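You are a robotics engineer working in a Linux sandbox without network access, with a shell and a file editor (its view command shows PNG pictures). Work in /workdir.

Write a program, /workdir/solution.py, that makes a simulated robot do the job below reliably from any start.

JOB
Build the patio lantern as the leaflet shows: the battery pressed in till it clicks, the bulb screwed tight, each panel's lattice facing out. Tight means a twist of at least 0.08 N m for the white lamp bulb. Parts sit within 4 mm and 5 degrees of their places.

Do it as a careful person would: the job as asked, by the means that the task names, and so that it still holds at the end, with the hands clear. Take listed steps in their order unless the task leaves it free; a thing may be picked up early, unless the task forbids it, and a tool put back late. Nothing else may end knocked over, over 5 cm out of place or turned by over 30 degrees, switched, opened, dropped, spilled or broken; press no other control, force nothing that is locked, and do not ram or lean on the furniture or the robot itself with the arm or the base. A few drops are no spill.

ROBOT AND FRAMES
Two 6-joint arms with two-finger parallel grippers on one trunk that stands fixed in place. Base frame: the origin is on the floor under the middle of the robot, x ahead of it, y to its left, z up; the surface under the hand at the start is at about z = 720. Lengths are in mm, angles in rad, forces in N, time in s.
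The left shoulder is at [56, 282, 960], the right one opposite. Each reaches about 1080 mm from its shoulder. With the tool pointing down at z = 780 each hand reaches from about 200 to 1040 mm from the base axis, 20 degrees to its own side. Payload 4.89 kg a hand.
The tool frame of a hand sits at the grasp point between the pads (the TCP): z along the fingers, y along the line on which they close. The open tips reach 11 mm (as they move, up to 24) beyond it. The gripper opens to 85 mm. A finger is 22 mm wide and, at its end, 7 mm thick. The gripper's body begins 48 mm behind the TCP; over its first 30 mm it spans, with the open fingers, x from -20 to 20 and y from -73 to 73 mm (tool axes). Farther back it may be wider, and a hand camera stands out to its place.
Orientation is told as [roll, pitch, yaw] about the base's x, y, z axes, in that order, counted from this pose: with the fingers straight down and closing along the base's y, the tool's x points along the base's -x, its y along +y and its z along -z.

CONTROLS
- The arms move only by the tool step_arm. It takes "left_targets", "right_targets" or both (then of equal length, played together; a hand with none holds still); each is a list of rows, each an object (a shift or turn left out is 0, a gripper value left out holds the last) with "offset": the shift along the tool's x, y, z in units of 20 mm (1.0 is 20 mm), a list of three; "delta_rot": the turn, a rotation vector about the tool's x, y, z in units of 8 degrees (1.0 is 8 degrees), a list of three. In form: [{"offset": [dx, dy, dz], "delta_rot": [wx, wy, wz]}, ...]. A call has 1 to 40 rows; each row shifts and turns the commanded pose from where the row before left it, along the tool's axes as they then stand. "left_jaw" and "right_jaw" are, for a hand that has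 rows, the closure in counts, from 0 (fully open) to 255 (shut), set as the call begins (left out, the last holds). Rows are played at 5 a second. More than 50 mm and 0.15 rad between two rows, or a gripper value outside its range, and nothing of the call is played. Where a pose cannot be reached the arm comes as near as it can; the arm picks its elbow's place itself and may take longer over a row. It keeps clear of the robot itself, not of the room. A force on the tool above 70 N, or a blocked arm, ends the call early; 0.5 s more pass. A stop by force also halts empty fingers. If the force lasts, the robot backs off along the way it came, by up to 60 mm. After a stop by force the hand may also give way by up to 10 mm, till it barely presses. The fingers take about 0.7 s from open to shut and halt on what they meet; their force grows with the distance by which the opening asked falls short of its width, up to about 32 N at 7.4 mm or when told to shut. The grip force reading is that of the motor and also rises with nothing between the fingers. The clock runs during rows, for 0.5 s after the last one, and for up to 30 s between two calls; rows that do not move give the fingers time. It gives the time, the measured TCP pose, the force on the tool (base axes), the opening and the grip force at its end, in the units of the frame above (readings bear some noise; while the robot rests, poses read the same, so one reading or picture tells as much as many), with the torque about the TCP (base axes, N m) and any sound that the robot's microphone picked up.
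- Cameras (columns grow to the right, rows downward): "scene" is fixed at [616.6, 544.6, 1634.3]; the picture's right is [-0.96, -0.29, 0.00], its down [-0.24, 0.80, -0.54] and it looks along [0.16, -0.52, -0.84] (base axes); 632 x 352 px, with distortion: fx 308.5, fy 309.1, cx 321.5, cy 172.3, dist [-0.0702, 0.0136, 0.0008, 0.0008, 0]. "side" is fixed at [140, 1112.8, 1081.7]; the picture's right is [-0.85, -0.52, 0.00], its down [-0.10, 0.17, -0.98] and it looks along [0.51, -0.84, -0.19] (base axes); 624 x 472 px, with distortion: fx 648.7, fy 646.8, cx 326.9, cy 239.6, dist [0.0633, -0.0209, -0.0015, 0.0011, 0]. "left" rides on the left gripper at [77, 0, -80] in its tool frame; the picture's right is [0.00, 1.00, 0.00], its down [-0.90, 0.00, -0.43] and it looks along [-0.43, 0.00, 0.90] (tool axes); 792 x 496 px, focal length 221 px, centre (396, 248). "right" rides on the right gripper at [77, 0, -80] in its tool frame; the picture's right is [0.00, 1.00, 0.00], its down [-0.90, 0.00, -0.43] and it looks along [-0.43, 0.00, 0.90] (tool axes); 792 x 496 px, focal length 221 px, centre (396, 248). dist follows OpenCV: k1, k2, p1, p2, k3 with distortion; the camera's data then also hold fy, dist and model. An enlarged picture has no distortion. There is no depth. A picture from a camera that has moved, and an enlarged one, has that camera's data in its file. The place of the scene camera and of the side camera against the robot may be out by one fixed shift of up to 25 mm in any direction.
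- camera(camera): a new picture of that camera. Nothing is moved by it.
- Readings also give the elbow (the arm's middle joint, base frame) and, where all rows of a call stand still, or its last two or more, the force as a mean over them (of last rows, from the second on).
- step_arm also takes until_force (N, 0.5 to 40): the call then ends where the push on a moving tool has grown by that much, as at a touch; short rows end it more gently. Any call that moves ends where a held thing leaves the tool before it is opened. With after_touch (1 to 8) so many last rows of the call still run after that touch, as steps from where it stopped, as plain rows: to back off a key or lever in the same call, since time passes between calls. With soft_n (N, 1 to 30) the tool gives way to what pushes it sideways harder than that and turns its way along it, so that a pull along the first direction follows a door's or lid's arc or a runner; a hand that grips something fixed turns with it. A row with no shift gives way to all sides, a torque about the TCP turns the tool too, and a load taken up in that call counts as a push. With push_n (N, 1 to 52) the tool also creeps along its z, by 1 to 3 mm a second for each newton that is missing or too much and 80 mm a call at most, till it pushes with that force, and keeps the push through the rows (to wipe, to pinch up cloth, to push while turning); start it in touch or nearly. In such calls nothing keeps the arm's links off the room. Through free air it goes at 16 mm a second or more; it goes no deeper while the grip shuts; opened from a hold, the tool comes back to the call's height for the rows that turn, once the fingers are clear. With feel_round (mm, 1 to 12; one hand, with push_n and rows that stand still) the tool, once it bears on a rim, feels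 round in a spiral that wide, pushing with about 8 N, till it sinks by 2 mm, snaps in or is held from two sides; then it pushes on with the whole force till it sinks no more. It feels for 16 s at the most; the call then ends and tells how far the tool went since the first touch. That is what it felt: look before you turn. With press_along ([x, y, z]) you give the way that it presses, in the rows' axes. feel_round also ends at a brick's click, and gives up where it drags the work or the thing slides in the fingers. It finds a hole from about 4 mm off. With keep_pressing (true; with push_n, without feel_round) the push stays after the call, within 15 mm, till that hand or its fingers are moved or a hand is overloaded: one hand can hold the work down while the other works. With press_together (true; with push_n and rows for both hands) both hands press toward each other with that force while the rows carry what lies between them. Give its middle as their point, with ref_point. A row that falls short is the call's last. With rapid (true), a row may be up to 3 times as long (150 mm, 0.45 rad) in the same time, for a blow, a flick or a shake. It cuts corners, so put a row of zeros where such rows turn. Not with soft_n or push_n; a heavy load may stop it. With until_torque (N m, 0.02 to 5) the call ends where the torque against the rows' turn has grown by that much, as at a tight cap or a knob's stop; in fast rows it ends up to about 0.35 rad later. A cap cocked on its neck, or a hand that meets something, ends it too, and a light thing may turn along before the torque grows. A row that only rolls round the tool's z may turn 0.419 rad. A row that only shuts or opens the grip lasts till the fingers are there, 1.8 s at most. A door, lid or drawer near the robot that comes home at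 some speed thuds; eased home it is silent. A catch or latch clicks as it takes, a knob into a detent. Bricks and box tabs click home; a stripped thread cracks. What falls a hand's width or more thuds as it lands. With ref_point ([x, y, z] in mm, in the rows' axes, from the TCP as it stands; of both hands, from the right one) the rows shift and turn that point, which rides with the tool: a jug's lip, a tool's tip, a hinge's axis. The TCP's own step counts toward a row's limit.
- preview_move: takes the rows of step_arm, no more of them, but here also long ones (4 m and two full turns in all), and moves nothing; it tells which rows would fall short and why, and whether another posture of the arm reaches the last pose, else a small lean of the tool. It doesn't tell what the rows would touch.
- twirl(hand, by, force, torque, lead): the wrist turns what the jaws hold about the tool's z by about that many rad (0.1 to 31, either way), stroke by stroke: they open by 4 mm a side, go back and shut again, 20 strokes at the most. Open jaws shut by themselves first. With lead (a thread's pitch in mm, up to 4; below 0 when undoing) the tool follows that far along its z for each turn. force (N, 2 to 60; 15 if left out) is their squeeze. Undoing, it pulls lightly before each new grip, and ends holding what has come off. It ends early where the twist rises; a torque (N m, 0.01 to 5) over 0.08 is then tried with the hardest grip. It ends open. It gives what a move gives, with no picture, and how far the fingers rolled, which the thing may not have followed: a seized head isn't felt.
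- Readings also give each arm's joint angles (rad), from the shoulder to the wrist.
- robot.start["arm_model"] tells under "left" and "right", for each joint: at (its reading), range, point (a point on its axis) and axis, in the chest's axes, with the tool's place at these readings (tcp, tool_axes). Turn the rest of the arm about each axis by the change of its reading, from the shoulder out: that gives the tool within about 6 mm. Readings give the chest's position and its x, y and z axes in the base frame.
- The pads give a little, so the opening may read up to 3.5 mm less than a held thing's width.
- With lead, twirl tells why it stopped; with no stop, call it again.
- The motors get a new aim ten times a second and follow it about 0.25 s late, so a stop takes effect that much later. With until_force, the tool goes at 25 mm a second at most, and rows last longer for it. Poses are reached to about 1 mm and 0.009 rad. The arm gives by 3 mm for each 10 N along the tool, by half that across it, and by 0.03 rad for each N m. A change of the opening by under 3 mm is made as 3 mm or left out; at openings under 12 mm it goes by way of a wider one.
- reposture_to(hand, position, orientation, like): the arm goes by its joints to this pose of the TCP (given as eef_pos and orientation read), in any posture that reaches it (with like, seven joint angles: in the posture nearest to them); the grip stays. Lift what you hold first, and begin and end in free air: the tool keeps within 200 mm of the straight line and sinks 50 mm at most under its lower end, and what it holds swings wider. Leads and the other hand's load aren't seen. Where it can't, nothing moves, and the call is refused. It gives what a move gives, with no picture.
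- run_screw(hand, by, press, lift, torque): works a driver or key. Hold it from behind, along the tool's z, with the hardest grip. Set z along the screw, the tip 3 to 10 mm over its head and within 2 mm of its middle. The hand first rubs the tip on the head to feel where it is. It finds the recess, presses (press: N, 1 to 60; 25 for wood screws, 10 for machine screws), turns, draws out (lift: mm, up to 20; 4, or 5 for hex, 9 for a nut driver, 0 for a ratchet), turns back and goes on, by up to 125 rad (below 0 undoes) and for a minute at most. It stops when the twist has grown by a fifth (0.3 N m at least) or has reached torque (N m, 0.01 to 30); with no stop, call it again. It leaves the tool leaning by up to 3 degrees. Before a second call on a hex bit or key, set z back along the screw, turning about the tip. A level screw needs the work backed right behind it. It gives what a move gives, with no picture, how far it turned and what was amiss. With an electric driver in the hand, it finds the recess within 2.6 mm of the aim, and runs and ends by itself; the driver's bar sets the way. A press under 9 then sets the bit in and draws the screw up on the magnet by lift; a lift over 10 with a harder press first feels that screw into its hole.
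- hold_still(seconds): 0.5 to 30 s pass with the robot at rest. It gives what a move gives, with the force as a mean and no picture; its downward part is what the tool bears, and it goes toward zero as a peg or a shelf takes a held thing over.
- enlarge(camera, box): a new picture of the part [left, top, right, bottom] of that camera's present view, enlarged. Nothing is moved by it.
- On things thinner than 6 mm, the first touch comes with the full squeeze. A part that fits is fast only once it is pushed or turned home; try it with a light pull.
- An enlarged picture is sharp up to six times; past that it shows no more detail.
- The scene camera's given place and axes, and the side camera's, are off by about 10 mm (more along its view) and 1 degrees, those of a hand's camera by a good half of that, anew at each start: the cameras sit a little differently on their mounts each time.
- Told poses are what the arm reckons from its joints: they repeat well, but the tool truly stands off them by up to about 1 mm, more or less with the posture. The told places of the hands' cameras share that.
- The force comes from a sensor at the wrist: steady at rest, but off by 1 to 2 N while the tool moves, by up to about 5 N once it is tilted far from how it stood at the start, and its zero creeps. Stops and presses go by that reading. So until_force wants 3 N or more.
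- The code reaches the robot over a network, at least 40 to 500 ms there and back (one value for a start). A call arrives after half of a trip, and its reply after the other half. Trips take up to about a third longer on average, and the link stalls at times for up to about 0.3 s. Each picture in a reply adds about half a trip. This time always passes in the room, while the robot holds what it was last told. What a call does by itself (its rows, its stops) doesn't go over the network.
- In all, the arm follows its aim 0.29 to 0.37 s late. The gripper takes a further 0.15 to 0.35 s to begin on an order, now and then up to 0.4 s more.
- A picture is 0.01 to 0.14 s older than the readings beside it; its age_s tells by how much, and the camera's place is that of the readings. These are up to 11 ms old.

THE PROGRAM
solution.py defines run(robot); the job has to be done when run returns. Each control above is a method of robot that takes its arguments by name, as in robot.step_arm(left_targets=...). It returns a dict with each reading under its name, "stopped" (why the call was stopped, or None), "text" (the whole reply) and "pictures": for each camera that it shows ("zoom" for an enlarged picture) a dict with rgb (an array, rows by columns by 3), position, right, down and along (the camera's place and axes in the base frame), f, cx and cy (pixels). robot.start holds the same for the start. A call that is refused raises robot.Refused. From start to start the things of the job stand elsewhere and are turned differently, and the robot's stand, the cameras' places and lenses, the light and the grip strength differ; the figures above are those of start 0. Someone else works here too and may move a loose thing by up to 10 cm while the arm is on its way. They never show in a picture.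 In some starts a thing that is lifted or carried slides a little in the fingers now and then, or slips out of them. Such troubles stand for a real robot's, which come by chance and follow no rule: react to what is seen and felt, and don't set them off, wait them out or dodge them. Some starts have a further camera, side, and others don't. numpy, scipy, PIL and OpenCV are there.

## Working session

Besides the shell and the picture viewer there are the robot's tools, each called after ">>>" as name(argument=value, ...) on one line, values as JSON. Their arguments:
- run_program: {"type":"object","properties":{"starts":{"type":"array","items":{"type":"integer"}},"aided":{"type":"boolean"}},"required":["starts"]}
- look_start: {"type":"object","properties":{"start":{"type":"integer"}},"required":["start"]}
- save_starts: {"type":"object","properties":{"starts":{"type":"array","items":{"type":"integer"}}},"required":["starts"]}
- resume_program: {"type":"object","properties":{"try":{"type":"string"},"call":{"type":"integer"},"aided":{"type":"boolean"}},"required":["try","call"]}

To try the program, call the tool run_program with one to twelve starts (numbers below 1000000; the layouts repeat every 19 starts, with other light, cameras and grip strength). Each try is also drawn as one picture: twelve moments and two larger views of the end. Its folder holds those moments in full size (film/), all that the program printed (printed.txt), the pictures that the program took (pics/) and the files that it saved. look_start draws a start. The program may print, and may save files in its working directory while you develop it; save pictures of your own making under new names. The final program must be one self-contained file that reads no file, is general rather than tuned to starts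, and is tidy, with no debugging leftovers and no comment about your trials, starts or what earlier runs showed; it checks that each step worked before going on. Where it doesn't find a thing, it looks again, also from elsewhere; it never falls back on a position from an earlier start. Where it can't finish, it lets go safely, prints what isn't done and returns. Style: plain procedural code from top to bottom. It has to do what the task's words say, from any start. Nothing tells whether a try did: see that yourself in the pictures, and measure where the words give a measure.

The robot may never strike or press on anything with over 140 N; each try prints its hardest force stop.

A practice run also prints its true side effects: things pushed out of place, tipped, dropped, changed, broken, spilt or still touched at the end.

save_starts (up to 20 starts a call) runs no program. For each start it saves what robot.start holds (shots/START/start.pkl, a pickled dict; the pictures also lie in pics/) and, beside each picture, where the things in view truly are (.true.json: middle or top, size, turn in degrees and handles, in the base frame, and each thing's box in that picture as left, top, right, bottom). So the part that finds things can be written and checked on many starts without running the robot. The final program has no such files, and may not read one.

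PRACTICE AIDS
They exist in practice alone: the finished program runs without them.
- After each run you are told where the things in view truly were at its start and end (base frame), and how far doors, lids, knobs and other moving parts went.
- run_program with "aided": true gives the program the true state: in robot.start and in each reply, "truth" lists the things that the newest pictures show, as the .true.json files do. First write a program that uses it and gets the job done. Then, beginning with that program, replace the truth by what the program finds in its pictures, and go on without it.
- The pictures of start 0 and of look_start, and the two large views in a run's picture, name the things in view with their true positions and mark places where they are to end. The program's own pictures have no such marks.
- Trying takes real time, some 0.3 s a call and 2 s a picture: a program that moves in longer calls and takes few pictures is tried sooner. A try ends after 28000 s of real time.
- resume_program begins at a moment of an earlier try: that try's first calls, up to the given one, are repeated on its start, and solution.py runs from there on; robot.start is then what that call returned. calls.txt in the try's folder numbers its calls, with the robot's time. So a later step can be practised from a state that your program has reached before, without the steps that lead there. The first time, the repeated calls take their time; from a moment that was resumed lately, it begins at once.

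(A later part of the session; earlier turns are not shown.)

```bash
cd /workdir && cat src/p2_motion.py src/p3_vision.py
```

```text
# ---------------------------------------------------------------- moving

STILL = {'offset': [0, 0, 0]}
HIGHWAY = TABLE + 190
PARKING = {hand: pointing((470, 540 * side, TABLE + 360), -45 * side, 20) for hand, side in SIDE.items()}


def tool_pose(cell, hand):
    return frame(cell.reading[hand + '_eef_pos'], *np.degrees(cell.reading[hand + '_orientation'])) @ frame(y=180)


def opening_of(cell, hand):
    return cell.reading[hand + '_opening']


def held_by(cell, hand):
    return next((thing for thing in cell.things if thing.on == hand), None)


def take_reading(cell, reply):
    cell.reading = reply
    for hand in SIDE:
        thing = held_by(cell, hand)
        if thing:
            relocate(cell, thing, tool_pose(cell, hand) @ inv(thing.grip))
    return reply


def rebase(cell, hand):
    """Counts further moves from where the hand is measured to be."""
    cell.aim[hand] = tool_pose(cell, hand)


def play(cell, hand, rows, opening=None, **options):
    """Plays rows of any number, and tells whether they all ran."""
    if opening is not None:
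        options[hand + '_jaw'], cell.shut[hand] = int(round(255 * (1 - opening / 85))), opening == 0
    for first in range(0, len(rows), 40):
        reply = take_reading(cell, cell.robot.step_arm(**{hand + '_targets': rows[first:first + 40]}, **options))
        cut_short = bool(reply['stopped']) or 'out of reach' in reply['text']
        if cut_short or 'push_n' in options:
            rebase(cell, hand)
        thing = held_by(cell, hand)
        if thing and opening_of(cell, hand) < thing.width - 2.5:
            thing.on = 'lost'
            relocate(cell, thing, raised(thing.pose, TABLE - placed(thing.pose, outline(thing.kind))[:, 2].min()))
            raise Setback(f'the {thing.kind} slipped out of the fingers')
        if cut_short:
            return False
    return True


def follow(cell, hand, path, opening=None, rest=0, **options):
    """Moves along poses that begin at the hand's present aim, and tells whether nothing stopped it."""
    steps = inv(path[:-1]) @ path[1:]
    turns = Rotation.from_matrix(steps[:, :3, :3]).as_rotvec() / np.radians(8)
    rows = [{'offset': (step[:3, 3] / 20).tolist(), 'delta_rot': turn.tolist()} for step, turn in zip(steps, turns)]
    cell.aim[hand] = path[-1]
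    return play(cell, hand, rows + [STILL] * rest, opening, **options)


def set_jaws(cell, hand, opening):
    play(cell, hand, [STILL] * 2, opening)


def glide(cell, hand, goal, step=25.0, **options):
    return follow(cell, hand, line(cell.aim[hand], goal, step), **options)


def settle(cell, hand):
    """Makes up for what the hand, in free air, stands off its aim."""
    goal = cell.aim[hand]
    for _ in range(2):
        distance, angle = apart(tool_pose(cell, hand), goal)
        if distance > 1.5 or angle > 0.5:
            rebase(cell, hand)
            glide(cell, hand, goal, 10, rest=1)


def go(cell, hand, goal, step=25.0):
    """Moves in a straight line through free air."""
    if not glide(cell, hand, goal, step, rest=1):
        raise Setback(f'the {hand} hand was stopped on its way')
    settle(cell, hand)


def ascent(hand, tool, height):
    """The way up to a height, drawn in toward the shoulder where the arm's reach asks for it."""
    inward = SHOULDER * (1, SIDE[hand], 1) - tool[:3, 3]
    inward[2] = 0
    pulls = np.arange(0, 200, 4.0)[:, None] * inward / norm(inward)
    path = [tool]
    for rise in np.arange(12, height - tool[2, 3] + 12, 12.0):
        choices = shifted(np.tile(raised(tool, rise), (len(pulls), 1, 1)), pulls)
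        path.append(choices[np.argmax(reachable(hand, choices, -0.01))])


def route(cell, hand, start, goal, opening, load=None, ignore=(), other_arm=True):
    """A clear way up, across and down again as three stacks of poses, or None."""
    hanging = np.vstack([(0, 0, 24)] + ([load] if load is not None else []))
    lowest = max(pose[2, 3] - placed(pose, hanging)[:, 2].min() for pose in (start, goal))
    ends = room(cell, hand, np.array([start, goal]), opening, ignore, load, other_arm)
    for extra in (0, 35, 70, 120, 180) if reachable(hand, goal[None], -0.03)[0] else ():
        height = max(HIGHWAY + lowest, min(start[2, 3], goal[2, 3])) + extra
        up, down = ascent(hand, start, height), ascent(hand, goal, height)[::-1]
        first, last = joints_for(hand, np.array([up[-1], down[0]]))
        if np.isnan(first + last).any():
            continue
        count = int(max(abs(last - first).max() / 0.04, apart(up[-1], down[0])[0] / 12)) + 2
        across = tools_for(hand, np.linspace(first, last, count))
        needed = (min(12, ends[0] - 2), min(15, ends.min() + 5), min(12, ends[1] - 2))
        legs = (up, across, down)
        if all(room(cell, hand, leg, opening, ignore, load, other_arm).min() >= gap for leg, gap in zip(legs, needed)):
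            return legs
    return None


def load_of(kind, grip):
    """A held thing's outline in the tool's frame."""
    return placed(inv(grip), outline(kind))


def thinned(path):
    """As few of a path's poses as the length of a row allows."""
    kept = [path[0]]
    for pose, following in zip(path[1:], path[2:]):
        distance, angle = apart(kept[-1], following)
        if distance > 38 or angle > 7:
            kept.append(pose)
    return np.vstack([path[:1]] + [line(a, b, 45)[1:] for a, b in zip(kept, kept[1:] + [path[-1]])])


def travel(cell, hand, goal, opening=None):
    """Takes the hand over everything on the table to a pose in free air."""
    thing, other = held_by(cell, hand), OTHER[hand]
    load = load_of(thing.kind, thing.grip) if thing else None
    width = max(opening_of(cell, hand), opening or 0)
    if hand == cell.watcher:
        cell.watcher = None
    legs = route(cell, hand, cell.aim[hand], goal, width, load)
    crowded = other == cell.watcher and not between_arms(hand, goal[None], cell.aim[other])[0] > 70
    if (legs is None or crowded) and goal is not PARKING[hand]:
        park(cell, other)
        legs = route(cell, hand, cell.aim[hand], goal, width, load)
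    if legs is None:
        raise Setback(f'there is no clear way for the {hand} hand')
    for leg, options in zip(legs, ({}, {'opening': opening, 'rest': 1}, {'rest': 2, 'until_force': 15})):
        if len(leg) > 1 and not follow(cell, hand, thinned(leg), **options):
            raise Setback(f'the {hand} hand was stopped on its way')
    settle(cell, hand)


def park(cell, hand):
    if apart(cell.aim[hand], PARKING[hand])[0] > 20:
        travel(cell, hand, PARKING[hand])


def take_hand(cell, hand):
    """Makes this the working hand and gets the other out of its way."""
    cell.hand = hand
    if cell.watcher != OTHER[hand]:
        park(cell, OTHER[hand])


def post_watcher(cell, host, depth):
    """Has the idle hand look at a thing across its corner, clear of the working arm on its way down so far."""
    hand, working = OTHER[cell.hand], cell.aim[cell.hand]
    bearings, distances = [values.ravel() for values in np.meshgrid(np.arange(70, 151, 5.0) * SIDE[hand], (340, 410, 500, 620))]
    tools = np.array([frame(host.pose[:3, 3], z=bearing) @ pointing((distance, 0, 410), 180, 35 + distance / 20)
                      for bearing, distance in zip(bearings, distances)])
    costs = abs((bearings - heading(host.pose)) % 90 - 45) + 0.1 * distances
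    costs += 0.15 * np.minimum(norm(tools[:, :3, 3] - cell.aim[hand][:3, 3], axis=1), 80)
    fine = reachable(hand, tools, 0.15) & (tools[:, 1, 3] * SIDE[hand] > 200) & (room(cell, hand, tools, 85) > 50)
    fine &= between_arms(hand, tools, raised(working, -depth)) > 80
    for i in np.argsort(costs):
        if fine[i] and route(cell, hand, cell.aim[hand], tools[i], 85):
            if apart(cell.aim[hand], tools[i])[0] > 20:
                travel(cell, hand, tools[i])
            cell.watcher = hand
            return

# ---------------------------------------------------------------- the edges that things show

def edge(a, b):
    """Points along a straight edge, each followed by the edge's direction."""
    a, b = np.array(a, float), np.array(b, float)
    count = max(2, int(round(norm(b - a) ** 0.7 / 1.8)))
    along = (np.arange(count)[:, None] + 0.75) / (count + 0.5)
    return np.c_[a + (b - a) * along, np.tile((b - a) / norm(b - a), (count, 1))]


def corners_of(half_x, half_y, z, x=0.0, y=0.0):
    return [(x + i * half_x, y + j * half_y, z) for i, j in ((1, 1), (-1, 1), (-1, -1), (1, -1))]


def loop(corners):
    return np.vstack([edge(a, b) for a, b in zip(corners, corners[1:] + corners[:1])])


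def struts(lower, upper):
    return np.vstack([edge(a, b) for a, b in zip(lower, upper)])


def block(half_x, half_y, bottom, top):
    lower, upper = corners_of(half_x, half_y, bottom), corners_of(half_x, half_y, top)
    return np.vstack([loop(lower), loop(upper), struts(lower, upper)])


def circle(radius, z, y=0.0, count=20):
    cos, sin = np.cos(np.arange(count) * 2 * np.pi / count), np.sin(np.arange(count) * 2 * np.pi / count)
    return np.c_[radius * cos, y + radius * sin, np.full(count, z), -sin, cos, np.zeros(count)]


def carried(pose, edges):
    return np.c_[placed(pose, edges[:, :3]), edges[:, 3:] @ pose[:3, :3].T]


def post_end(z):
    """The outline of a post's end, with a groove in each side."""
    side = [((10, -10, z), (10, -2.8, z)), ((10, 2.8, z), (10, 10, z)), ((6, -2.8, z), (6, 2.8, z))]
    return np.vstack([carried(frame(z=turn), edge(a, b)) for turn in QUARTERS for a, b in side])


EDGES = {
    'base': np.vstack([loop(corners_of(78, 78, 30)), loop(corners_of(32.3, 13.3, 30, 0, -32)), circle(20, 36, 12)]
                      + [loop(corners_of(12.3, 12.3, 30, x, y)) for x in (-58, 58) for y in (-58, 58)]),
    'battery': block(29.7, 10.6, 0.3, 35.7),
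    'post': np.vstack([post_end(0), post_end(156), struts(corners_of(10, 10, 0), corners_of(10, 10, 156))]),
    'panel': block(51.5, 2.15, 0, 139),
    'roof': np.vstack([loop(corners_of(82.7, 82.7, 16)), block(11.7, 11.7, 31.5, 55.8)]),
    'post holder': np.vstack([loop(corners_of(34.6, 125, z)) for z in (0, 35)]
                             + [loop(corners_of(11, 11, 35, 0, slot[1, 3])) for slot in SLOTS['post']]),
    'panel holder': np.vstack([loop(corners_of(66.2, 120.4, z)) for z in (0, 26.4)]
                              + [loop(corners_of(55, 3.2, 26.4, 0, slot[1, 3])) for slot in SLOTS['panel']]),
    'leaflet': loop([(0, 210, 2), (0, -210, 2), (0, -210, 306), (0, 210, 306)]),
}


def bulb_edges(eye):
    """The bulb's contour as seen from a point in its own frame."""
    facing = frame(z=np.degrees(np.arctan2(eye[1], eye[0])))
    distance = max(np.hypot(eye[0], eye[1]), 1e-6)
    sides = []
    for radius, bottom, top in ((17, 0, 14), (18, 14, 56)):
        if distance > radius:
            x, y = radius ** 2 / distance, radius * np.sqrt(1 - (radius / distance) ** 2)
            sides += [edge((x, side * y, bottom), (x, side * y, top)) for side in (1, -1)]
    foot = circle(17, 0, count=24)
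    foot = foot[(foot[:, 0] * distance > 17 ** 2) | (eye[2] < 0)]
    away = np.hypot(distance, eye[2] - 56)
    towards = frame((0, 0, 56), y=np.degrees(np.arctan2(distance, eye[2] - 56)))
    dome = carried(towards, circle(18 * np.sqrt(1 - (18 / away) ** 2), 18 ** 2 / away, count=32))
    return carried(facing, np.vstack(sides + [foot, dome[dome[:, 2] >= 56]]))


def edges_of(thing, eye):
    return carried(thing.pose, bulb_edges(placed(inv(thing.pose), eye[None])[0]) if thing.kind == 'bulb' else EDGES[thing.kind])


def hand_boxes(opening):
    """The gripper as boxes in the tool's frame, for what it hides."""
    tip, half = tip_reach(opening), opening / 2
    boxes = [((0, 0, -64), (20, 30 + half / 2, 18)), ((0, 0, -190), (36, 40, 105))]
    for side in (1, -1):
        boxes += [((0, side * (half + 4), tip - 19), (12, 4.5, 20)), ((0, side * (half + 14), tip - 44), (15, 14, 26))]
    return boxes


def unhidden(cell, view, points, skip=None):
    """Which points a view shows past the things and the hands."""
    solids = [(thing.pose, SOLIDS[thing.kind]) for thing in cell.things if thing.on != 'lost' and thing is not skip]
    return free_run(solids + view.hands, points, view.pose[:3, 3]) == 1


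def edges_seen(cell, view, thing):
    """The edges of a thing, and of what stands in it, that a view should show."""
    eye = view.pose[:3, 3]
    parts = []
    for part in [thing] + riders(cell, thing):
        edges = edges_of(part, eye)
        parts.append(edges[unhidden(cell, view, edges[:, :3], part if part.kind == 'bulb' else None)])
    edges = np.vstack(parts)
    rays = edges[:, :3] - eye
    crossing = norm(np.cross(rays, edges[:, 3:]), axis=1) > 0.08 * norm(rays, axis=1)
    return edges[crossing & in_picture(view, edges[:, :3])]


# ---------------------------------------------------------------- pictures

WIDTH, HEIGHT, FOCAL = 792, 496, 221.1
MOUNT = frame((77, 0, -80), y=-25.5) @ frame(z=90)


def pixels(view, points):
    local = (points - view.pose[:3, 3]) @ view.pose[:3, :3]
    return view.centre + view.focal * local[..., :2] / np.maximum(local[..., 2:], 1e-3)


def in_picture(view, points):
    at = pixels(view, points)
    return np.all((at > 5) & (at < np.array(view.rgb.shape[1::-1]) - 5), -1)


def sample(image, at):
    at = (at - 0.5).astype(np.float32)
    return cv2.remap(image, at[..., 0], at[..., 1], cv2.INTER_LINEAR)


def view_from(cell, hand, picture):
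    pose = np.eye(4)
    pose[:3, :3] = Rotation.from_matrix(np.array([picture['right'], picture['down'], picture['along']]).T).as_matrix()
    pose[:3, 3] = picture['position']
    rgb = cv2.GaussianBlur(np.asarray(picture['rgb'], np.float32), (0, 0), 0.8)
    hands = [(tool_pose(cell, either), hand_boxes(opening_of(cell, either))) for either in SIDE]
    return SimpleNamespace(hand=hand, hands=hands, rgb=rgb, pose=pose @ cell.mount_error[hand], focal=picture['f'],
                           centre=np.array([picture['cx'], picture['cy']]), fields={})


def picture_of(cell, hand, points, margin=15):
    """A hand's picture, enlarged to just hold these points and so many mm round them."""
    pose = tool_pose(cell, hand) @ MOUNT @ cell.mount_error[hand]
    whole = np.array([WIDTH, HEIGHT])
    camera = SimpleNamespace(pose=pose, focal=FOCAL, centre=whole / 2)
    spread = margin * np.vstack([np.eye(3), -np.eye(3)])
    at = np.clip(pixels(camera, (points[:, None] + spread).reshape(-1, 3)), 0, whole)
    size = whole * np.clip((np.ptp(at, axis=0) / whole).max(), 1 / 6, 1)
    corner = np.clip((at.min(0) + at.max(0) - size) / 2, 0, whole - size)
    box = [int(value) for value in np.r_[corner, corner + size]]
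    return view_from(cell, hand, cell.robot.enlarge(camera=hand, box=box)['pictures']['zoom'])


def edge_field(view, blur):
    """For each pixel, how plainly an edge runs within so many pixels, as the cosine and sine of its doubled angle."""
    if blur not in view.fields:
        light = view.rgb.mean(2, keepdims=True) + 25
        gx, gy = [cv2.Sobel(view.rgb, cv2.CV_32F, *order, scale=1 / 8) / light for order in ((1, 0), (0, 1))]
        doubled = np.dstack([(gy * gy - gx * gx).sum(2), -2 * (gx * gy).sum(2)])
        doubled /= norm(doubled, axis=2, keepdims=True) + 0.05 ** 2
        field = max(1.5, blur) * (cv2.GaussianBlur(doubled, (0, 0), blur) - 0.7 * cv2.GaussianBlur(doubled, (0, 0), 2.5 * blur))
        view.fields[blur] = field / np.hypot(1, norm(field, axis=2, keepdims=True))
    return view.fields[blur]


# ---------------------------------------------------------------- fitting things to pictures

def scores(view, edges, poses, blur):
    """How well edges lie on the picture's when carried by each of these poses; blur is in mm."""
    total = np.zeros(len(poses), np.float32)
    if len(edges):
        depth = norm(placed(poses[::len(poses) // 50 + 1], edges[:, :3]).mean((0, 1)) - view.pose[:3, 3])
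        field = edge_field(view, max(1.0, round(2 * blur * view.focal / depth) / 2))
        points, directions = np.float32(np.c_[edges[:, :3], np.ones(len(edges))].T), np.float32(edges[:, 3:].T)
        for first in range(0, len(poses), 1000):
            rows = np.float32(np.swapaxes(inv(view.pose)[:3] @ poses[first:first + 1000], 0, 1))
            (x, y, z), (dx, dy, dz) = rows @ points, rows[..., :3] @ directions
            x, y = x / z, y / z
            dx, dy = dx - x * dz, dy - y * dz
            u, v = [float(view.focal) * value + (float(centre) - 0.5) for value, centre in zip((x, y), view.centre)]
            found = cv2.remap(field, u, v, cv2.INTER_LINEAR)
            along = (found[..., 0] * (dx * dx - dy * dy) + found[..., 1] * 2 * dx * dy) / (dx * dx + dy * dy + 1e-6)
            total[first:first + 1000] = along.sum(1)
    return total


def combined(turns, shifts):
    """Each of some poses followed by each of some shifts."""
    return shifted(np.repeat(turns, len(shifts), 0), np.tile(shifts, (len(turns), 1)))


def grid(*ranges):
    return np.stack(np.meshgrid(*ranges, indexing='ij'), -1).reshape(-1, len(ranges))


def steps(reach, step):
    return np.arange(-reach, reach + step / 2, step)


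def best_move(cell, views, thing, pivot, turns, shifts, blur=1.3):
    """Of some turns about a pivot and some shifts, the pair that brings a thing best onto the pictures."""
    moves = combined(pivot @ np.array(turns) @ inv(pivot), shifts)
    total = sum(scores(view, edges_seen(cell, view, thing), moves, blur) for view in views)
    return moves[np.argmax(total - 0.1 * np.tile(norm(shifts, axis=1), len(turns)))]


def nudge(cell, views, thing, *search):
    relocate(cell, thing, best_move(cell, views, thing, *search) @ thing.pose)


def match_edges(view, edges, reach):
    """For each edge point: the direction across it, how far that way the picture's edge lies, and mm per pixel."""
    points = edges[:, :3]
    across = np.cross(points - view.pose[:3, 3], edges[:, 3:])
    across /= norm(across, axis=1, keepdims=True)
    at = pixels(view, points)
    along = pixels(view, points + edges[:, 3:]) - at
    along /= norm(along, axis=1, keepdims=True)
    normal = np.c_[-along[:, 1], along[:, 0]]
    scale = 1 / ((pixels(view, points + across) - at) * normal).sum(1)
    offsets = steps(16, 0.5)
    line_at = at[:, None] + offsets[:, None] * normal[:, None]
    profile = np.mean([sample(view.rgb, line_at + k * along[:, None]) for k in (-3, -1.5, 0, 1.5, 3)], 0)
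    slope = norm(profile[:, 2:] - profile[:, :-2], axis=2)
    before, here, after = slope[:, :-2], slope[:, 1:-1], slope[:, 2:]
    contrast = here / (profile[:, 2:-2].mean(2) + 25)
    nearness = offsets[2:-2] / np.maximum(reach / abs(scale), 2)[:, None]
    merit = np.sqrt(contrast) * np.exp(-1.5 * nearness ** 2)
    merit *= (here > before) & (here >= after) & (contrast > 0.03) & (abs(nearness) < 1.3)
    best = np.arange(len(points)), merit.argmax(1)
    between = 0.25 * (before[best] - after[best]) / np.minimum(before[best] - 2 * here[best] + after[best], -1e-6)
    return across, np.where(merit[best] > 0, (offsets[2:-2][best[1]] + between) * scale, np.nan), abs(scale)


def refine(cell, views, movers):
    """Fits poses to the pictures' edges. A mover is a thing, a pivot, and its doubt in mm and degrees about that.

    All views but the first may give a little, as the two arms do not quite agree on where they are.
    """
    views = views[:1] + [SimpleNamespace(**vars(view)) for view in views[1:]]
    things = [mover[0] for mover in movers]
    movers = movers + [(view, view.pose, (1, 1, 1, 0.2, 0.2, 0.1)) for view in views[1:]]
    doubt = np.concatenate([np.r_[spread[:3], np.radians(spread[3:])] for _, _, spread in movers])
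    moved = np.zeros(len(doubt))
    for reach in (2.5, 2.0, 1.5, 1.0, 0.8):
        slopes, misses = [np.zeros((0, len(doubt)))], [np.zeros(0)]
        for view in views:
            for thing in things:
                edges = edges_seen(cell, view, thing)
                if len(edges):
                    across, miss, scale = match_edges(view, edges, reach)
                    blocks = [((mover is thing) - (mover is view)) * np.c_[
                        across @ pivot[:3, :3], np.cross(edges[:, :3] - pivot[:3, 3], across) @ pivot[:3, :3]]
                        for mover, pivot, _ in movers]
                    noise, found = 0.2 + 0.6 * scale, np.isfinite(miss)
                    slopes.append((np.hstack(blocks) * doubt / noise[:, None])[found])
                    misses.append((miss / noise)[found])
        slopes, misses, step = np.vstack(slopes), np.concatenate(misses), np.zeros(len(doubt))
        for _ in range(6):
            weights = 0.3 / (1 + ((misses - slopes @ step) / reach) ** 2) ** 2
            step = np.linalg.solve((slopes.T * weights) @ slopes + np.eye(len(doubt)), (slopes.T * weights) @ misses - moved)
        moved += step
        for (mover, pivot, _), change in zip(movers, (step * doubt).reshape(-1, 6)):
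            relocate(cell, mover, pivot @ screw(change) @ inv(pivot) @ mover.pose)
    return [agreement(cell, views, thing) for thing in things]


def edges_met(cell, views, thing):
    """How many of a thing's edge points the pictures show where they should be, and out of how many."""
    hits = count = 0
    for view in views:
        edges = edges_seen(cell, view, thing)
        if len(edges):
            _, miss, scale = match_edges(view, edges, 0.8)
            hits, count = hits + np.sum(abs(miss) < 0.4 + 0.8 * scale), count + len(edges)
    return hits, count


def agreement(cell, views, thing):
    hits, count = edges_met(cell, views, thing)
    return hits / max(count, 25)
```

```bash
cd /workdir && cat src/p3b_looking.py; cat dev/log.py dev/drop.py dev/tr.py dev/ov.py
```

```text
# ---------------------------------------------------------------- finding things

# The ways a thing can rest on the table, each with the turn about the vertical that leaves it looking alike.
RESTING = {
    'base': [(frame(), 90)],
    'roof': [(frame(), 90)],
    'leaflet': [(frame(y=30), 360)],
    'post holder': [(frame(), 180)],
    'panel holder': [(frame(), 180)],
    'battery': [(frame((0, 18, 11), x=90), 180), (frame(), 180), (frame((-18, 0, 30), y=90), 180)],
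    'bulb': [(frame((0, 37, 18), x=90), 180), (frame(), 5)],
    'post': [(frame((0, 78, 10), x=90), 180), (frame(), 90)],
    'panel': [(frame((0, 69.5, 2.15), x=90), 180)],
}
# Place, yaw and lean from which the left hand looks over the table; the right one's are mirrored.
LOOKOUTS = [((620, 200, 1230), 0, 8), ((850, 200, 1060), 0, 10), ((730, 420, 1120), -75, 5), ((520, 220, 1080), 0, 10)]
FAIR = 0.6


def colours_at(view, points):
    column, row = np.clip(pixels(view, points), 0, np.array(view.rgb.shape[1::-1]) - 1).astype(int).T
    return view.rgb[row, column]


def tints(cell, view, points):
    """How much redder, brighter and bluer than the table the picture is at these points."""
    red, green, blue = np.log((colours_at(view, points) + 8) / (cell.wood[view.hand] + 8)).T
    return red - green, green, blue - green


def table_seen(cell, view):
    """Notes the table's colour in a wide view and returns the points of that colour that join the table's middle."""
    spots = grid(np.arange(560, 900, 15.0), np.arange(-500, 500, 15.0), [TABLE])
    cell.wood[view.hand] = np.median(colours_at(view, spots[in_picture(view, spots)]), 0)
    xs, ys = np.arange(330, 1300, 3.0), np.arange(-800, 800, 3.0)
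    spots = grid(xs, ys, [TABLE])
    redder, brighter, bluer = tints(cell, view, spots)
    wooden = in_picture(view, spots) & (abs(redder) < 0.1) & (brighter > -0.6) & (bluer < 0.1)
    wooden = cv2.morphologyEx(wooden.reshape(len(xs), -1).astype(np.uint8), cv2.MORPH_OPEN, np.ones((11, 11)))
    labels = cv2.connectedComponents(wooden)[1].ravel()
    middle = (labels > 0) & (abs(spots[:, 0] - 750) < 150) & (abs(spots[:, 1]) < 450)
    return spots[np.isin(labels, labels[middle]), :2]


def map_table(cell):
    """Notes the table's outline as the lines that bound it."""
    man_lookout(cell, LOOKOUTS[0])
    views = [view_from(cell, hand, cell.robot.camera(camera=hand)['pictures'][hand]) for hand in SIDE]
    corners = cv2.convexHull(np.float32(np.vstack([table_seen(cell, view) for view in views])))
    cell.table = ConvexHull(cv2.approxPolyDP(corners, 3, True)[:, 0]).equations


def likely_spots(cell, view, thing, height):
    """Free places on the table where the colour at that height could be the thing's."""
    step = 4.0 if thing.kind in ('battery', 'bulb', 'post') else 8.0
    spots = grid(np.arange(330, 1300, step), np.arange(-800, 800, step), [TABLE + height])
    spots = spots[in_picture(view, spots) & (inside_table(cell, spots) > 0)]
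    spots = spots[unhidden(cell, view, spots + 20 * UP)]
    redder, brighter, bluer = tints(cell, view, spots)
    spots = spots[{'battery': redder < -0.15, 'bulb': (brighter > 0) & (bluer > 0.04), 'post': brighter < -0.25}.get(
        thing.kind, np.ones(len(spots), bool))]
    return spots[gaps(spots, besides(cell, thing)) > 8] - (0, 0, height)


def candidates(cell, view, thing):
    """The poses on the table in which a thing's edges best suit a view, each after its merit."""
    found = []
    for attitude, period in RESTING[thing.kind]:
        relocate(cell, thing, attitude)
        edges = np.vstack([edges_of(part, np.array([0, 0, 2000.0])) for part in [thing] + riders(cell, thing)])
        edges = edges[(edges[:, 2] > 1) | (thing.kind == 'leaflet')]
        spots = likely_spots(cell, view, thing, 0 if thing.kind == 'leaflet' else middle_of(thing)[2])
        turns = [frame(z=yaw) for yaw in (steps(15, 2.5) if thing.kind == 'leaflet' else range(0, 360 if riders(cell, thing) else period, 5))]
        if len(spots):
            merits = scores(view, edges, combined(turns, spots), 3).reshape(len(turns), -1) / len(edges)
            for _ in range(40):
                i, j = np.unravel_index(np.argmax(merits), merits.shape)
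                near = combined([turns[i] @ frame(z=yaw) for yaw in steps(4, 1)], spots[j] + grid(steps(8, 2), steps(8, 2), [0]))
                finer = scores(view, edges, near, 1.5) / len(edges)
                found.append((finer.max(), near[np.argmax(finer)] @ attitude))
                merits[:, norm(spots - spots[j], axis=1) < 20] = -1
    return sorted(found, key=lambda entry: -entry[0])[:5]


def close_up(cell, hand, things, margin=15):
    parts = things + [rider for thing in things for rider in riders(cell, thing)]
    return picture_of(cell, hand, np.vstack([placed(part.pose, outline(part.kind)) for part in parts]), margin)


def fit_resting(cell, view, thing, reach, swing=6):
    """Fits a thing that rests within so many mm and degrees of its noted pose, and tells how well."""
    turns = [frame(z=yaw) for yaw in steps(swing, 1.5)]
    nudge(cell, [view], thing, frame(middle_of(thing)), turns, grid(steps(reach, 1.5), steps(reach, 1.5), [0]))
    doubt = (3, 3, 0.3, 0.05, 0.05, 3) if view.hand in cell.calibrated else (8, 8, 8, 1.5, 1.5, 3)
    return refine(cell, [view], [(thing, frame(middle_of(thing)), doubt)])[0]


def turned_round(thing, angle):
    """A thing's pose turned about the vertical through its middle."""
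    return frame(middle_of(thing), z=angle) @ frame(-middle_of(thing)) @ thing.pose


def best_of(cell, view, thing, poses, reach):
    """Fits a thing from each of these poses, keeps the best fit and tells how good it is."""
    fits = []
    for pose in poses:
        relocate(cell, thing, pose)
        fits.append((fit_resting(cell, view, thing, reach), thing.pose))
    merit, pose = max(fits, key=lambda fit: fit[0])
    relocate(cell, thing, pose)
    return merit


def right_way_round(cell, view, thing):
    turns = {'base': QUARTERS, 'bulb': (0, 180), 'panel holder': (0, 180)}.get(thing.kind, (0,))
    return best_of(cell, view, thing, [turned_round(thing, turn) for turn in turns], 9)


def face_shown(view, thing, across, levels):
    """Which broad side of a thing is turned to a view, and a grid of points on it; None if seen too flat."""
    eye = placed(inv(thing.pose), view.pose[None, :3, 3])[0] - centre_of(thing.kind)
    if abs(eye[1]) < 0.25 * norm(eye):
        return 0, None
    side = np.sign(eye[1])
    return side, placed(thing.pose, grid(across, [side * SOLIDS[thing.kind][0][1][1]], levels))


def lattice_vote(cell, view, panel):
    """1 if a view shows the lattice on the side where it is noted, -1 if on the other, else 0."""
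    side, points = face_shown(view, panel, steps(40, 2), np.arange(36, 124, 2.0))
    if side:
        rows = [points + rise * panel.pose[:3, 2] for rise in (-6, 0, 6)]
        shown = np.all([in_picture(view, row) & unhidden(cell, view, row) for row in rows], 0)
        if shown.sum() > 200:
            below, here, above = [tints(cell, view, row[shown])[1] for row in rows]
            barred = np.percentile(abs(here - (below + above) / 2), 60) > 0.06
            return -side if barred else side
    return 0


def label_vote(view, battery):
    """Positive if a view shows the battery's large lettering toward its noted top, negative if toward its foot."""
    levels = np.r_[np.arange(5, 12), np.arange(25, 32)]
    side, points = face_shown(view, battery, steps(24, 0.5), levels)
    if not side:
        return 0
    rows = colours_at(view, points)[:, 0].reshape(-1, len(levels))
    lower, upper = cv2.GaussianBlur(rows, (1, 0), 0, sigmaY=1.5).std(0).reshape(2, -1).mean(1)
    return upper - lower


def tell_sides(cell, views, thing):
    """Settles what the edges leave open: a battery's top, and a panel's lattice side."""
    if thing.kind == 'battery' and sum(label_vote(view, thing) for view in views) < 0:
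        thing.pose = upended(thing)
    for panel in [thing] + riders(cell, thing):
        if panel.kind == 'panel' and sum(lattice_vote(cell, view, panel) for view in views) < 0:
            panel.pose = panel.pose @ frame(z=180)


def search(cell, views, thing):
    """Looks for a lost thing all over the table, and takes a close-up to bear it out."""
    last, ranked = thing.pose, []
    found = [(view, *entry) for view in views for entry in candidates(cell, view, thing)]
    thing.on = None
    for view, merit, pose in found:
        relocate(cell, thing, pose)
        right_way_round(cell, view, thing)
        hits, count = edges_met(cell, [view], thing)
        ranked.append((merit + hits / (count + 20), view.hand, thing.pose))
    for _, hand, pose in sorted(ranked, key=lambda entry: -entry[0])[:2]:
        relocate(cell, thing, pose)
        view = close_up(cell, hand, [thing], 20)
        if right_way_round(cell, view, thing) > FAIR:
            tell_sides(cell, [view] + views, thing)
            return
    thing.on = 'lost'
    relocate(cell, thing, last)


def turns_about(vectors):
    """Poses for a stack of rotation vectors in degrees."""
    poses = np.tile(np.eye(4), (len(vectors), 1, 1))
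    poses[:, :3, :3] = Rotation.from_rotvec(np.radians(vectors)).as_matrix()
    return poses


def tumbles(kind, dice, count):
    """Ways in which a fallen part may be turned about its middle: flat on a side, or tipped up from there."""
    sides = np.array([shifted(attitude, -attitude[:3, 3]) for attitude, _ in RESTING[kind]])
    spin = np.where(dice.random(count) < 0.7, 90 * dice.integers(0, 4, count), dice.uniform(0, 360, count))
    tip = np.where(dice.random(count) < 0.3, 0, np.minimum(abs(dice.normal(0, 42, count)), 90))
    turns = [turns_about(np.outer(angles, axis)) for angles, axis in ((dice.uniform(0, 360, count), UP), (tip, (1, 0, 0)), (spin, UP))]
    return turns[0] @ turns[1] @ turns[2] @ sides[dice.integers(0, len(sides), count)]


def fallen_poses(cell, views, thing, spot):
    """The poses, resting on whatever is there round a spot, in which a part best suits the views."""
    dice, centre, ticks = np.random.default_rng(thing.tries), centre_of(thing.kind), steps(360, 3)
    ground = heights(cell, spot + grid(ticks, ticks, [0]), besides(cell, thing)).reshape(len(ticks), -1)
    corners = outline(thing.kind) - centre
    edges = edges_of(SimpleNamespace(kind=thing.kind, pose=frame(-centre)), np.array([0, 2000.0, 0]))
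    edges = edges[dice.permutation(len(edges))[:48]]

    def best(poses, blur, count):
        for part in np.array_split(poses, len(poses) // 5000 + 1):
            points = placed(part, corners)
            cells = np.clip(np.rint((points[..., :2] - spot[:2] - ticks[0]) / 3).astype(int), 0, len(ticks) - 1)
            part[:, 2, 3] += (ground[cells[..., 0], cells[..., 1]] - points[..., 2]).max(1)
        merits = sum(scores(view, edges, poses.reshape(-1, 4, 4), blur) for view in views)
        return poses.reshape(count, -1, 4, 4)[np.arange(count), merits.reshape(count, -1).argmax(1)], merits.reshape(count, -1).max(1)

    poses = shifted(tumbles(thing.kind, dice, 400000), spot + dice.normal(0, 85, (400000, 3)) * (1, 1, 0))
    poses, merits = best(poses, 5, len(poses))
    for count, tries, blur in ((3000, 12, 5), (1500, 24, 4), (700, 40, 3), (300, 80, 2), (150, 150, 1.5), (80, 200, 1)):
        poses = np.repeat(poses[np.argsort(-merits)[:count]], tries, 0)
        jolts = dice.normal(0, blur, (len(poses), 6)) * (np.arange(len(poses)) % tries > 0)[:, None]
        poses, merits = best(shifted(poses @ turns_about(1.2 * jolts[:, 3:]), jolts[:, :3]), blur, count)
    kept = []
    for pose in poses[np.argsort(-merits)]:
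        if all(norm(pose[:3, 3] - other[:3, 3]) > 6 for other in kept):
            kept.append(pose)
    return [pose @ frame(-centre) for pose in kept[:10]]


def niches(cell, thing):
    """The free seats and holder slots into which a part may have dropped."""
    hosts = [(the(cell, 'base'), SEATS[thing.kind])]
    if thing.kind in SLOTS:
        slots = [slot @ frame(z=turn) @ LEAN[thing.kind] for slot in SLOTS[thing.kind] for turn in (0, 180)]
        hosts.append((the(cell, thing.kind + ' holder'), slots))
    return [host.pose @ seat for host, seats in hosts for seat in free_seats(cell, thing, host, seats)]


def look_round(cell, thing):
    """Looks for a lost part from several sides, all round the place where it was last."""
    hand, last, spot = cell.hand, thing.pose, middle_of(thing) * (1, 1, 0) + (TABLE + 50) * UP
    take_hand(cell, hand)
    views = []
    for yaw, lean, height in ((-70, 25, 1020), (0, 28, 1020), (70, 25, 1020), (0, -5, 1060)):
        tool = vantage(cell, hand, spot, yaw * SIDE[hand], lean, height)
        if tool is not None:
            travel(cell, hand, tool)
            views.append(picture_of(cell, hand, spot[None], 220))
    fits, poses = [(0, last)], niches(cell, thing) + fallen_poses(cell, views, thing, spot) if views else []
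    thing.on = None
    for thing.pose in poses:
        for thing.pose in [thing.pose] + [upended(thing)] * (thing.kind == 'bulb'):
            refine(cell, views, [(thing, frame(middle_of(thing)), (3, 3, 3, 3, 3, 3))])
            hits, count = edges_met(cell, views, thing)
            fits.append((hits - FAIR * count - 10, thing.pose))
    merit, thing.pose = max(fits, key=lambda fit: fit[0])
    if merit <= 0:
        thing.on = 'lost'
        return
    # A part that toppled has its foot toward the place where it came down.
    toppled = norm(thing.pose[:2, 3] - last[:2, 3]) > norm(upended(thing)[:2, 3] - last[:2, 3])
    if thing.kind in SLOTS and (thing.pose[2, 2] < 0 if abs(thing.pose[2, 2]) > 0.6 else toppled):
        thing.pose = upended(thing)
    tell_sides(cell, views + [close_up(cell, hand, [thing])], thing)


def man_lookout(cell, lookout):
    (x, y, z), yaw, lean = lookout
    for hand, side in SIDE.items():
        travel(cell, hand, pointing((x, y * side, z), yaw * side, lean))


def find(cell, things, hands=tuple(SIDE)):
    """Looks round where a part was last, and then over the table from one lookout after the other."""
    for thing in things:
        if thing.kind in SEATS and thing.pose[2, 3] > 0:
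            look_round(cell, thing)
    for lookout in LOOKOUTS:
        missing = [thing for thing in things if thing.on == 'lost']
        if missing:
            man_lookout(cell, lookout)
            field = grid((460, 1000), (-180, 560), (TABLE, TABLE + 160))
            views = [picture_of(cell, hand, field * (1, SIDE[hand], 1)) for hand in hands if not held_by(cell, hand)]
            for thing in missing:
                search(cell, views, thing)
    missing = [thing.kind for thing in things if thing.on == 'lost']
    if missing:
        raise Setback(f'the {" and the ".join(missing)} cannot be seen anywhere')


def vantage(cell, hand, point, yaw, lean, height):
    """The pose of that turn and height from which a hand best sees a point, or None."""
    camera = pointing((0, 0, height), yaw, lean) @ MOUNT
    sight = camera[:3, :3] @ (0, -0.25, 1)
    ideal = pointing(point - camera[:3, 3] - sight * (point[2] - camera[2, 3]) / sight[2] + (0, 0, height), yaw, lean)
    shifts = np.array(sorted(grid(steps(160, 20), steps(160, 20), [0]), key=norm))
    tools = shifted(np.tile(ideal, (len(shifts), 1, 1)), shifts)
    fine = reachable(hand, tools, 0.15) & (room(cell, hand, tools, 85) > 30)
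    return tools[np.argmax(fine)] if fine.any() else None


def solve_mount(sightings, base_pose):
    """The camera's mounting error and the base's pose that explain some sightings, and the worst miss in mm.

    A sighting is the camera's told pose and the base's pose as seen from the camera.
    """
    points = np.array(corners_of(78, 78, 30))
    start = frame((*base_pose[:2, 3], TABLE), z=heading(base_pose))
    doubt = np.r_[4, 4, 9, np.radians([0.7] * 3), 30, 30, 0.3, np.radians([0.02, 0.02, 5])]

    def misses(unknown):
        error, pose = screw(unknown[:6] * doubt[:6]), start @ screw(unknown[6:] * doubt[6:])
        seen = np.array([placed(sighting, points) for _, sighting in sightings])
        expected = np.array([placed(inv(told @ error) @ pose, points) for told, _ in sightings])
        return expected[..., :2] / expected[..., 2:] * seen[..., 2:] - seen[..., :2]

    def residuals(unknown):
        shifts = misses(unknown).mean(1, keepdims=True)
        return np.r_[((misses(unknown) - shifts) / 0.12).ravel(), (shifts / 0.5).ravel(), unknown]

    unknown = least_squares(residuals, np.zeros(12)).x
    return screw(unknown[:6] * doubt[:6]), start @ screw(unknown[6:] * doubt[6:]), abs(misses(unknown)).max()


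def calibrate(cell, hand):
    """Works out how a hand's camera really sits, by looking at the base from all round."""
    base, sightings = the(cell, 'base'), []
    base.on = 'lost'
    find(cell, [base], [hand])
    take_hand(cell, hand)
    for yaw, lean, height in ((0, 20, 1100), (-65, 0, 960), (-130, 10, 990), (0, -10, 960), (65, 10, 960), (130, -10, 1020)):
        tool = vantage(cell, hand, middle_of(base), yaw * SIDE[hand], lean, height)
        if tool is None:
            continue
        travel(cell, hand, tool)
        view, before = close_up(cell, hand, [base], 25), base.pose
        merit = best_of(cell, view, base, [raised(before, rise) for rise in steps(12, 4)], 18)
        sighting = view.pose @ inv(cell.mount_error[hand]), inv(view.pose) @ base.pose
        error, base.pose, worst = solve_mount(sightings + [sighting], base.pose)
        if merit > 0.75 and worst < 1.8:
            sightings.append(sighting)
            cell.mount_error[hand] = error
        else:
            base.pose = before
    if len(sightings) < 4:
        raise Setback(f'the {hand} camera did not get a good look at the base')
    cell.calibrated.add(hand)


def survey(cell):
    """Finds the table and everything on it, but for parts that were lost on the way to their seats."""
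    for hand in SIDE:
        if hand not in cell.calibrated:
            if not cell.wood:
                map_table(cell)
            calibrate(cell, hand)
            if len(cell.calibrated) == 2:
                map_table(cell)
    find(cell, [thing for thing in cell.things if thing.on == 'lost' and not thing.tries])


def look_at(cell, hand, thing, reach=12, swing=6):
    """Fits a resting thing anew from where the hand is; what is not there any more counts as lost."""
    missing = thing.on or thing
    view = close_up(cell, hand, [missing], 20)
    if fit_resting(cell, view, missing, reach, swing) > FAIR:
        if thing is missing:
            return
        nudge(cell, [view], thing, thing.pose, [frame(x=lean) for lean in steps(7, 0.5)], np.zeros((1, 3)))
        if refine(cell, [view], [(thing, thing.pose, (1, 1, 0.3, 1, 1, 3))])[0] > FAIR:
            return
        missing = thing
    missing.on = 'lost'
    raise Setback(f'the {missing.kind} is not where it was')


def look_with_both(cell, hand, thing, host, pivot, doubt, turns, shifts):
    """Fits a part, and the thing that it goes into, to both hands' pictures; tells how well for each."""
    things = [thing] + ([host] if host else [])
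    views = [close_up(cell, either, things) for either in (hand, OTHER[hand])]
    if host:
        sideways = grid(steps(5, 1), steps(5, 1), [0])
        leading = views[0] if len(edges_seen(cell, views[0], host)) > 60 else views[1]
        nudge(cell, [leading], host, frame(), [frame()], sideways)
        slip = best_move(cell, views[1:], host, frame(), [frame()], sideways @ views[1].pose[:3, :3].T)
        views[1].pose = inv(slip) @ views[1].pose
    nudge(cell, views, thing, pivot, turns, shifts, 1.0)
    merits = refine(cell, views, [(thing, pivot, doubt)] + ([(host, host.pose, (1.5, 1.5, 0.5, 0.05, 0.05, 0.7))] if host else []))
    if thing.kind == 'panel' and merits[0] > FAIR:
        tell_sides(cell, views, thing)
    return merits


def look_at_load(cell, hand, thing, host=None):
    """Measures how a part sits in the fingers, and where that is against the thing it goes into."""
    tool, before = tool_pose(cell, hand), thing.pose
    turns, shifts = [frame(y=turn) for turn in steps(6, 1.5)], grid(steps(3, 1), steps(3, 1), np.arange(-14, 8))
    merits = look_with_both(cell, hand, thing, host, tool, (2, 0.8, 2, 0.6, 2.5, 1), turns, shifts)
    if merits[0] < 0.45:
        thing.pose = before
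        raise Setback(f'the {thing.kind} is not seen well in the fingers')
    thing.grip = inv(thing.pose) @ tool
    if host and merits[1] < 0.45:
        host.on = 'lost'
        raise Setback(f'the {host.kind} is not where it was')
    if apart(before, thing.pose)[1] > 90:
        raise Setback('the lattice faces the other way')

# ======== dev: logging wrapper
import pickle, traceback
np.set_printoptions(precision=1,suppress=True,linewidth=170)
NAMES={'base':'lantern base','battery':'green battery pack','bulb':'white lamp bulb','post':'grooved post','panel':'lattice panel','roof':'lantern roof','post holder':'post holder','panel holder':'panel holder','leaflet':'leaflet'}
HALF={'base':23.5,'battery':18,'bulb':37,'post':78,'panel':69.5,'roof':28,'post holder':17,'panel holder':14}
_LOG=[]; _TXT=open('trace.txt','w'); _CELL=[None]
def _say(*a): print(*a,file=_TXT,flush=True)
class _Spy:
    def __init__(s,r): s.r=r; s.start=r.start; s.Refused=r.Refused; s.n=0
    def __getattr__(s,name):
        f=getattr(s.r,name)
        def g(**kw):
            r=f(**kw); s.n+=1; _keep(r)
            import inspect
            st='/'.join([x.function for x in inspect.stack(0)[1:12][::-1] if x.function not in('play','g','<lambda>','run','<module>','_run','_run_module_as_main','_run_code','install_next','follow')][-3:])
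            ex=[l for l in r['text'].split('\n') if l and not l.startswith(('left_','right_','chest','time_s','left joints','right joints','truth'))]
            if 'time_s' in r and name not in('camera','enlarge'):
                h=kw.get('hand') or ('left' if 'left_targets' in kw else 'right')
                opts={k:v for k,v in kw.items() if 'targets' not in k}
                e=''
                c=_CELL[0]
                if c and r.get('truth'):
                    th=held_by(c,h)
                    if th:
                        T=frame(r[h+'_eef_pos'],*np.degrees(r[h+'_orientation']))@frame(y=180); P=T@inv(th.grip); m=(P@[0,0,HALF[th.kind],1])[:3]
                        tt=sorted([t for t in r['truth'] if t['name']==NAMES[th.kind]],key=lambda t:norm(t['centre']-m))
                        if tt: e=f"HELD {th.kind} d={T[:3,:3].T@(tt[0]['centre']-m)} tilt={tt[0]['tilt']}/{np.degrees(np.arccos(min(P[2,2],1))):.0f}"
                _say(s.n,f"t={r['time_s']:.0f}",h[0],st,len(kw.get(h+'_targets',[])),opts or '',np.array(r[h+'_eef_pos']),'F',np.array(r[h+'_force']),'o',r[h+'_opening'],e,ex or '')
            else: _say(s.n,st,name,kw)
            return r
        return g
_run=run; _take=take_reading
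def take_reading(cell,reply):
    _CELL[0]=cell; return _take(cell,reply)
_route=route; _NR=[0]
def _state(cell):
    import copy
    return copy.deepcopy(SimpleNamespace(**{k:({a:b for a,b in v.items() if a not in('pictures','arm_model','text')} if k=='reading' else v) for k,v in vars(cell).items() if k!='robot'}))
def route(cell,*a):
    r=_route(cell,*a)
    if r is None and _NR[0]<6 and len(a)<=5:
        _NR[0]+=1; pickle.dump((_state(cell),a),open(f'route{_NR[0]}.pkl','wb'))
    return r
_print=print
def print(*a,**k):
    _print(*a,**k)
    if 'file' not in k: _print('>>>',*a,file=_TXT,flush=True)
def run(robot):
    try: _run(_Spy(robot))
    finally:
        if _LOG: pickle.dump(_LOG,open('log.pkl','wb'))

# perception logging: every picture with the state before it
_TRUTH={}; _SHOTS=[]
def _keep(r):
    for t in r.get('truth',[]):
        _TRUTH.setdefault(t['name'],[]); L=_TRUTH[t['name']]
        if t['name'] in ('grooved post','lattice panel'): L[:]=[x for x in L if norm(np.subtract(x['centre'],t['centre']))>12][-8:]+[t]
        else: L[:]=[t]
def _err(thing):
    L=_TRUTH.get(NAMES[thing.kind])
    if not L: return 'no truth'
    m=(thing.pose@[0,0,HALF.get(thing.kind,0),1])[:3]
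    t=min(L,key=lambda t:norm(t['centre']-m)); c=np.array(t['centre'],float)
    if thing.kind=='leaflet': m=m+96*thing.pose[:3,0]*[1,1,0]/norm(thing.pose[:2,0])+[0,0,133]
    if t['tilt']>60: e=(np.degrees(np.arctan2(thing.pose[1,2],thing.pose[0,2]))-t['yaw']-(-90 if thing.kind=='battery' else 90)+180)%360-180
    else:
        per={'base':360,'panel':360,'bulb':1e-9,'battery':180}.get(thing.kind,90); e=(heading(thing.pose)-t['yaw']+per/2)%per-per/2
    return f"d={m-c} yaw={e:.1f} tilt={np.degrees(np.arccos(min(thing.pose[2,2],1))):.1f}/{t['tilt']}"
def report(cell):
    for h in SIDE: _say(h,'mount',cell.mount_error[h][:3,3],np.round(np.degrees(Rotation.from_matrix(cell.mount_error[h][:3,:3]).as_rotvec()),2).tolist())
    for t in cell.things:
        if t.on is None or t.on=='lost': _say(' ',t.kind,t.on or _err(t))
        else: _say(' ',t.kind,_err(t))
if 'view_from' in globals():
    _view_from=view_from
    def view_from(cell,hand,picture):
        v=_view_from(cell,hand,picture); v.n=cell.robot.n
        pickle.dump((_state(cell),hand,picture,dict(_TRUTH)),open(f'v{v.n:04d}.pkl','wb'))
        return v
    _refine=refine
    def refine(cell,views,movers):
        r=_refine(cell,views,movers)
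        import inspect
        if not {'search','look_round'}&{x.function for x in inspect.stack(0)[1:8]}:
            for m,a in zip(movers,r): _say('      fit',[v.n for v in views],m[0].kind,f'{a:.2f}',_err(m[0]))
        return r
    _rwr=right_way_round
    def right_way_round(cell,view,thing):
        a=_rwr(cell,view,thing); _say('      cand',view.n,thing.kind,f'{a:.2f}',_err(thing)); return a
    _survey=survey
    def survey(cell):
        lost=any(t.on=='lost' for t in cell.things); _survey(cell)
        if lost: report(cell)
    _lv=lattice_vote
    def lattice_vote(cell,view,panel):
        r=_lv(cell,view,panel); _say('      vote',view.n,panel.number,r); return r
    _sm=solve_mount
    def solve_mount(*a):
        r=_sm(*a); _say('      mount',r[0][:3,3],np.round(np.degrees(Rotation.from_matrix(r[0][:3,:3]).as_rotvec()),2).tolist(),f'worst {r[2]:.2f}'); return r

    _mt=map_table
    def map_table(cell):
        _mt(cell); E=cell.table; E=E[np.argsort(np.arctan2(E[:,1],E[:,0]))]
        _say('      table',np.array([np.linalg.solve(np.array([a[:2],b[:2]]),-np.array([a[2],b[2]])) for a,b in zip(E,np.roll(E,1,0))]).round().tolist())
    _lr=look_round
    def look_round(cell,thing):
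        import time; t=time.process_time(); _lr(cell,thing); _say('      look_round',thing.kind,thing.on,thing.pose[:3,3],thing.pose[:3,2]*10,_err(thing),f'cpu {time.process_time()-t:.0f}')

# ======== dev: rehearsed drops
import os, re as _re
_START=int(_re.search(r'start(\d+)',os.getcwd())[1]); _PLAN=dict(_DROPS.get(_START,{})); _PICKS={}; _ARMED=[None]; _rng=np.random.default_rng(_START)
_close_on=close_on
def close_on(cell,hand,thing,grip):
    _close_on(cell,hand,thing,grip)
    key=thing.kind if thing.kind not in SLOTS else thing.number
    _PICKS[key]=_PICKS.get(key,0)+1; _ARMED[0]=None; todo=_PLAN.get(thing.kind,[])
    if todo and (thing.kind not in SLOTS or _PICKS[key]==1):
        when=todo.pop(0)
        if when: _ARMED[0]=(thing,when,cell.aim[hand][:3,3].copy())
_follow=follow
def follow(cell,hand,path,opening=None,rest=0,**o):
    a=_ARMED[0]
    if a and held_by(cell,hand) is a[0]:
        thing,when,at=a; rise=path[:,2,3]-at[2]; far=norm(path[:,:2,3]-at[:2],axis=1); k=None
        if when>1 and rise[-1]>=when and rise[0]<when:
            k=int(np.argmax(rise>=when)); t=(when-rise[k-1])/(rise[k]-rise[k-1]); path=np.vstack([path[:k],shifted(path[k],(t-1)*(path[k,:3,3]-path[k-1,:3,3]))[None]])
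        elif when<=1 and abs(far[-1]-far[0])>60:
            k=max(1,int(round(when*(len(path)-1)))); path=path[:k+1]
        if k:
            _ARMED[0]=None; _follow(cell,hand,path); _say('>>> DROP',thing.kind,when)
            cell.robot.step_arm(**{hand+'_targets':[STILL]*3,hand+'_jaw':int(255*(1-min(thing.width+9,85)/85))})
            return play(cell,hand,[STILL]*4,0)
    return _follow(cell,hand,path,opening,rest,**o)
# compact trace around setbacks: tr.py run before after
import sys,glob,re
L=[l.rstrip() for l in open(glob.glob(f'/workdir/runs/{sys.argv[1]}')[0]+'/trace.txt') if not l.startswith(('      cand','      vote','      mount','  post ','  panel d')) and 'picture_of enlarge' not in l]
L=[re.sub(r"\s+"," ",l)[:250] for l in L]
if sys.argv[2]=='t':
    a,b=map(float,sys.argv[3:5]); t=0
    for l in L:
        m=re.match(r'\d+ t=(\d+)',l); t=int(m[1]) if m else t
        if a<=t<=b: print(l)
else:
    b,a=int(sys.argv[2]),int(sys.argv[3]); last=-1
    ks=[i for i,l in enumerate(L) if 'Setback' in l]
    if len(sys.argv)>4: ks=[ks[int(k)] for k in sys.argv[4:]]
    for i in ks:
        if i-b>last+1: print('...')
        for j in range(max(i-b,last+1),min(i+a+1,len(L))): print(L[j]); last=j
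# overlay of the state as it was before each picture: ov.py cols run:n ...   (state taken from the last-listed + 1 if given as n@m)
exec(open('/workdir/dev/vu.py').read())
ims=[]
for a in sys.argv[2:]:
    run,n=a.split(':'); n,*m=n.split('@'); c,v=shot(run,int(n))
    if m:
        c2,_=shot(run,int(m[0])); c.things=c2.things
    ims.append(overlay(c,v,[t for t in c.things if t.on is None or t.on in ('left','right')]))
show(ims,int(sys.argv[1]),1 if sys.argv[1]=='2' else .75)
```

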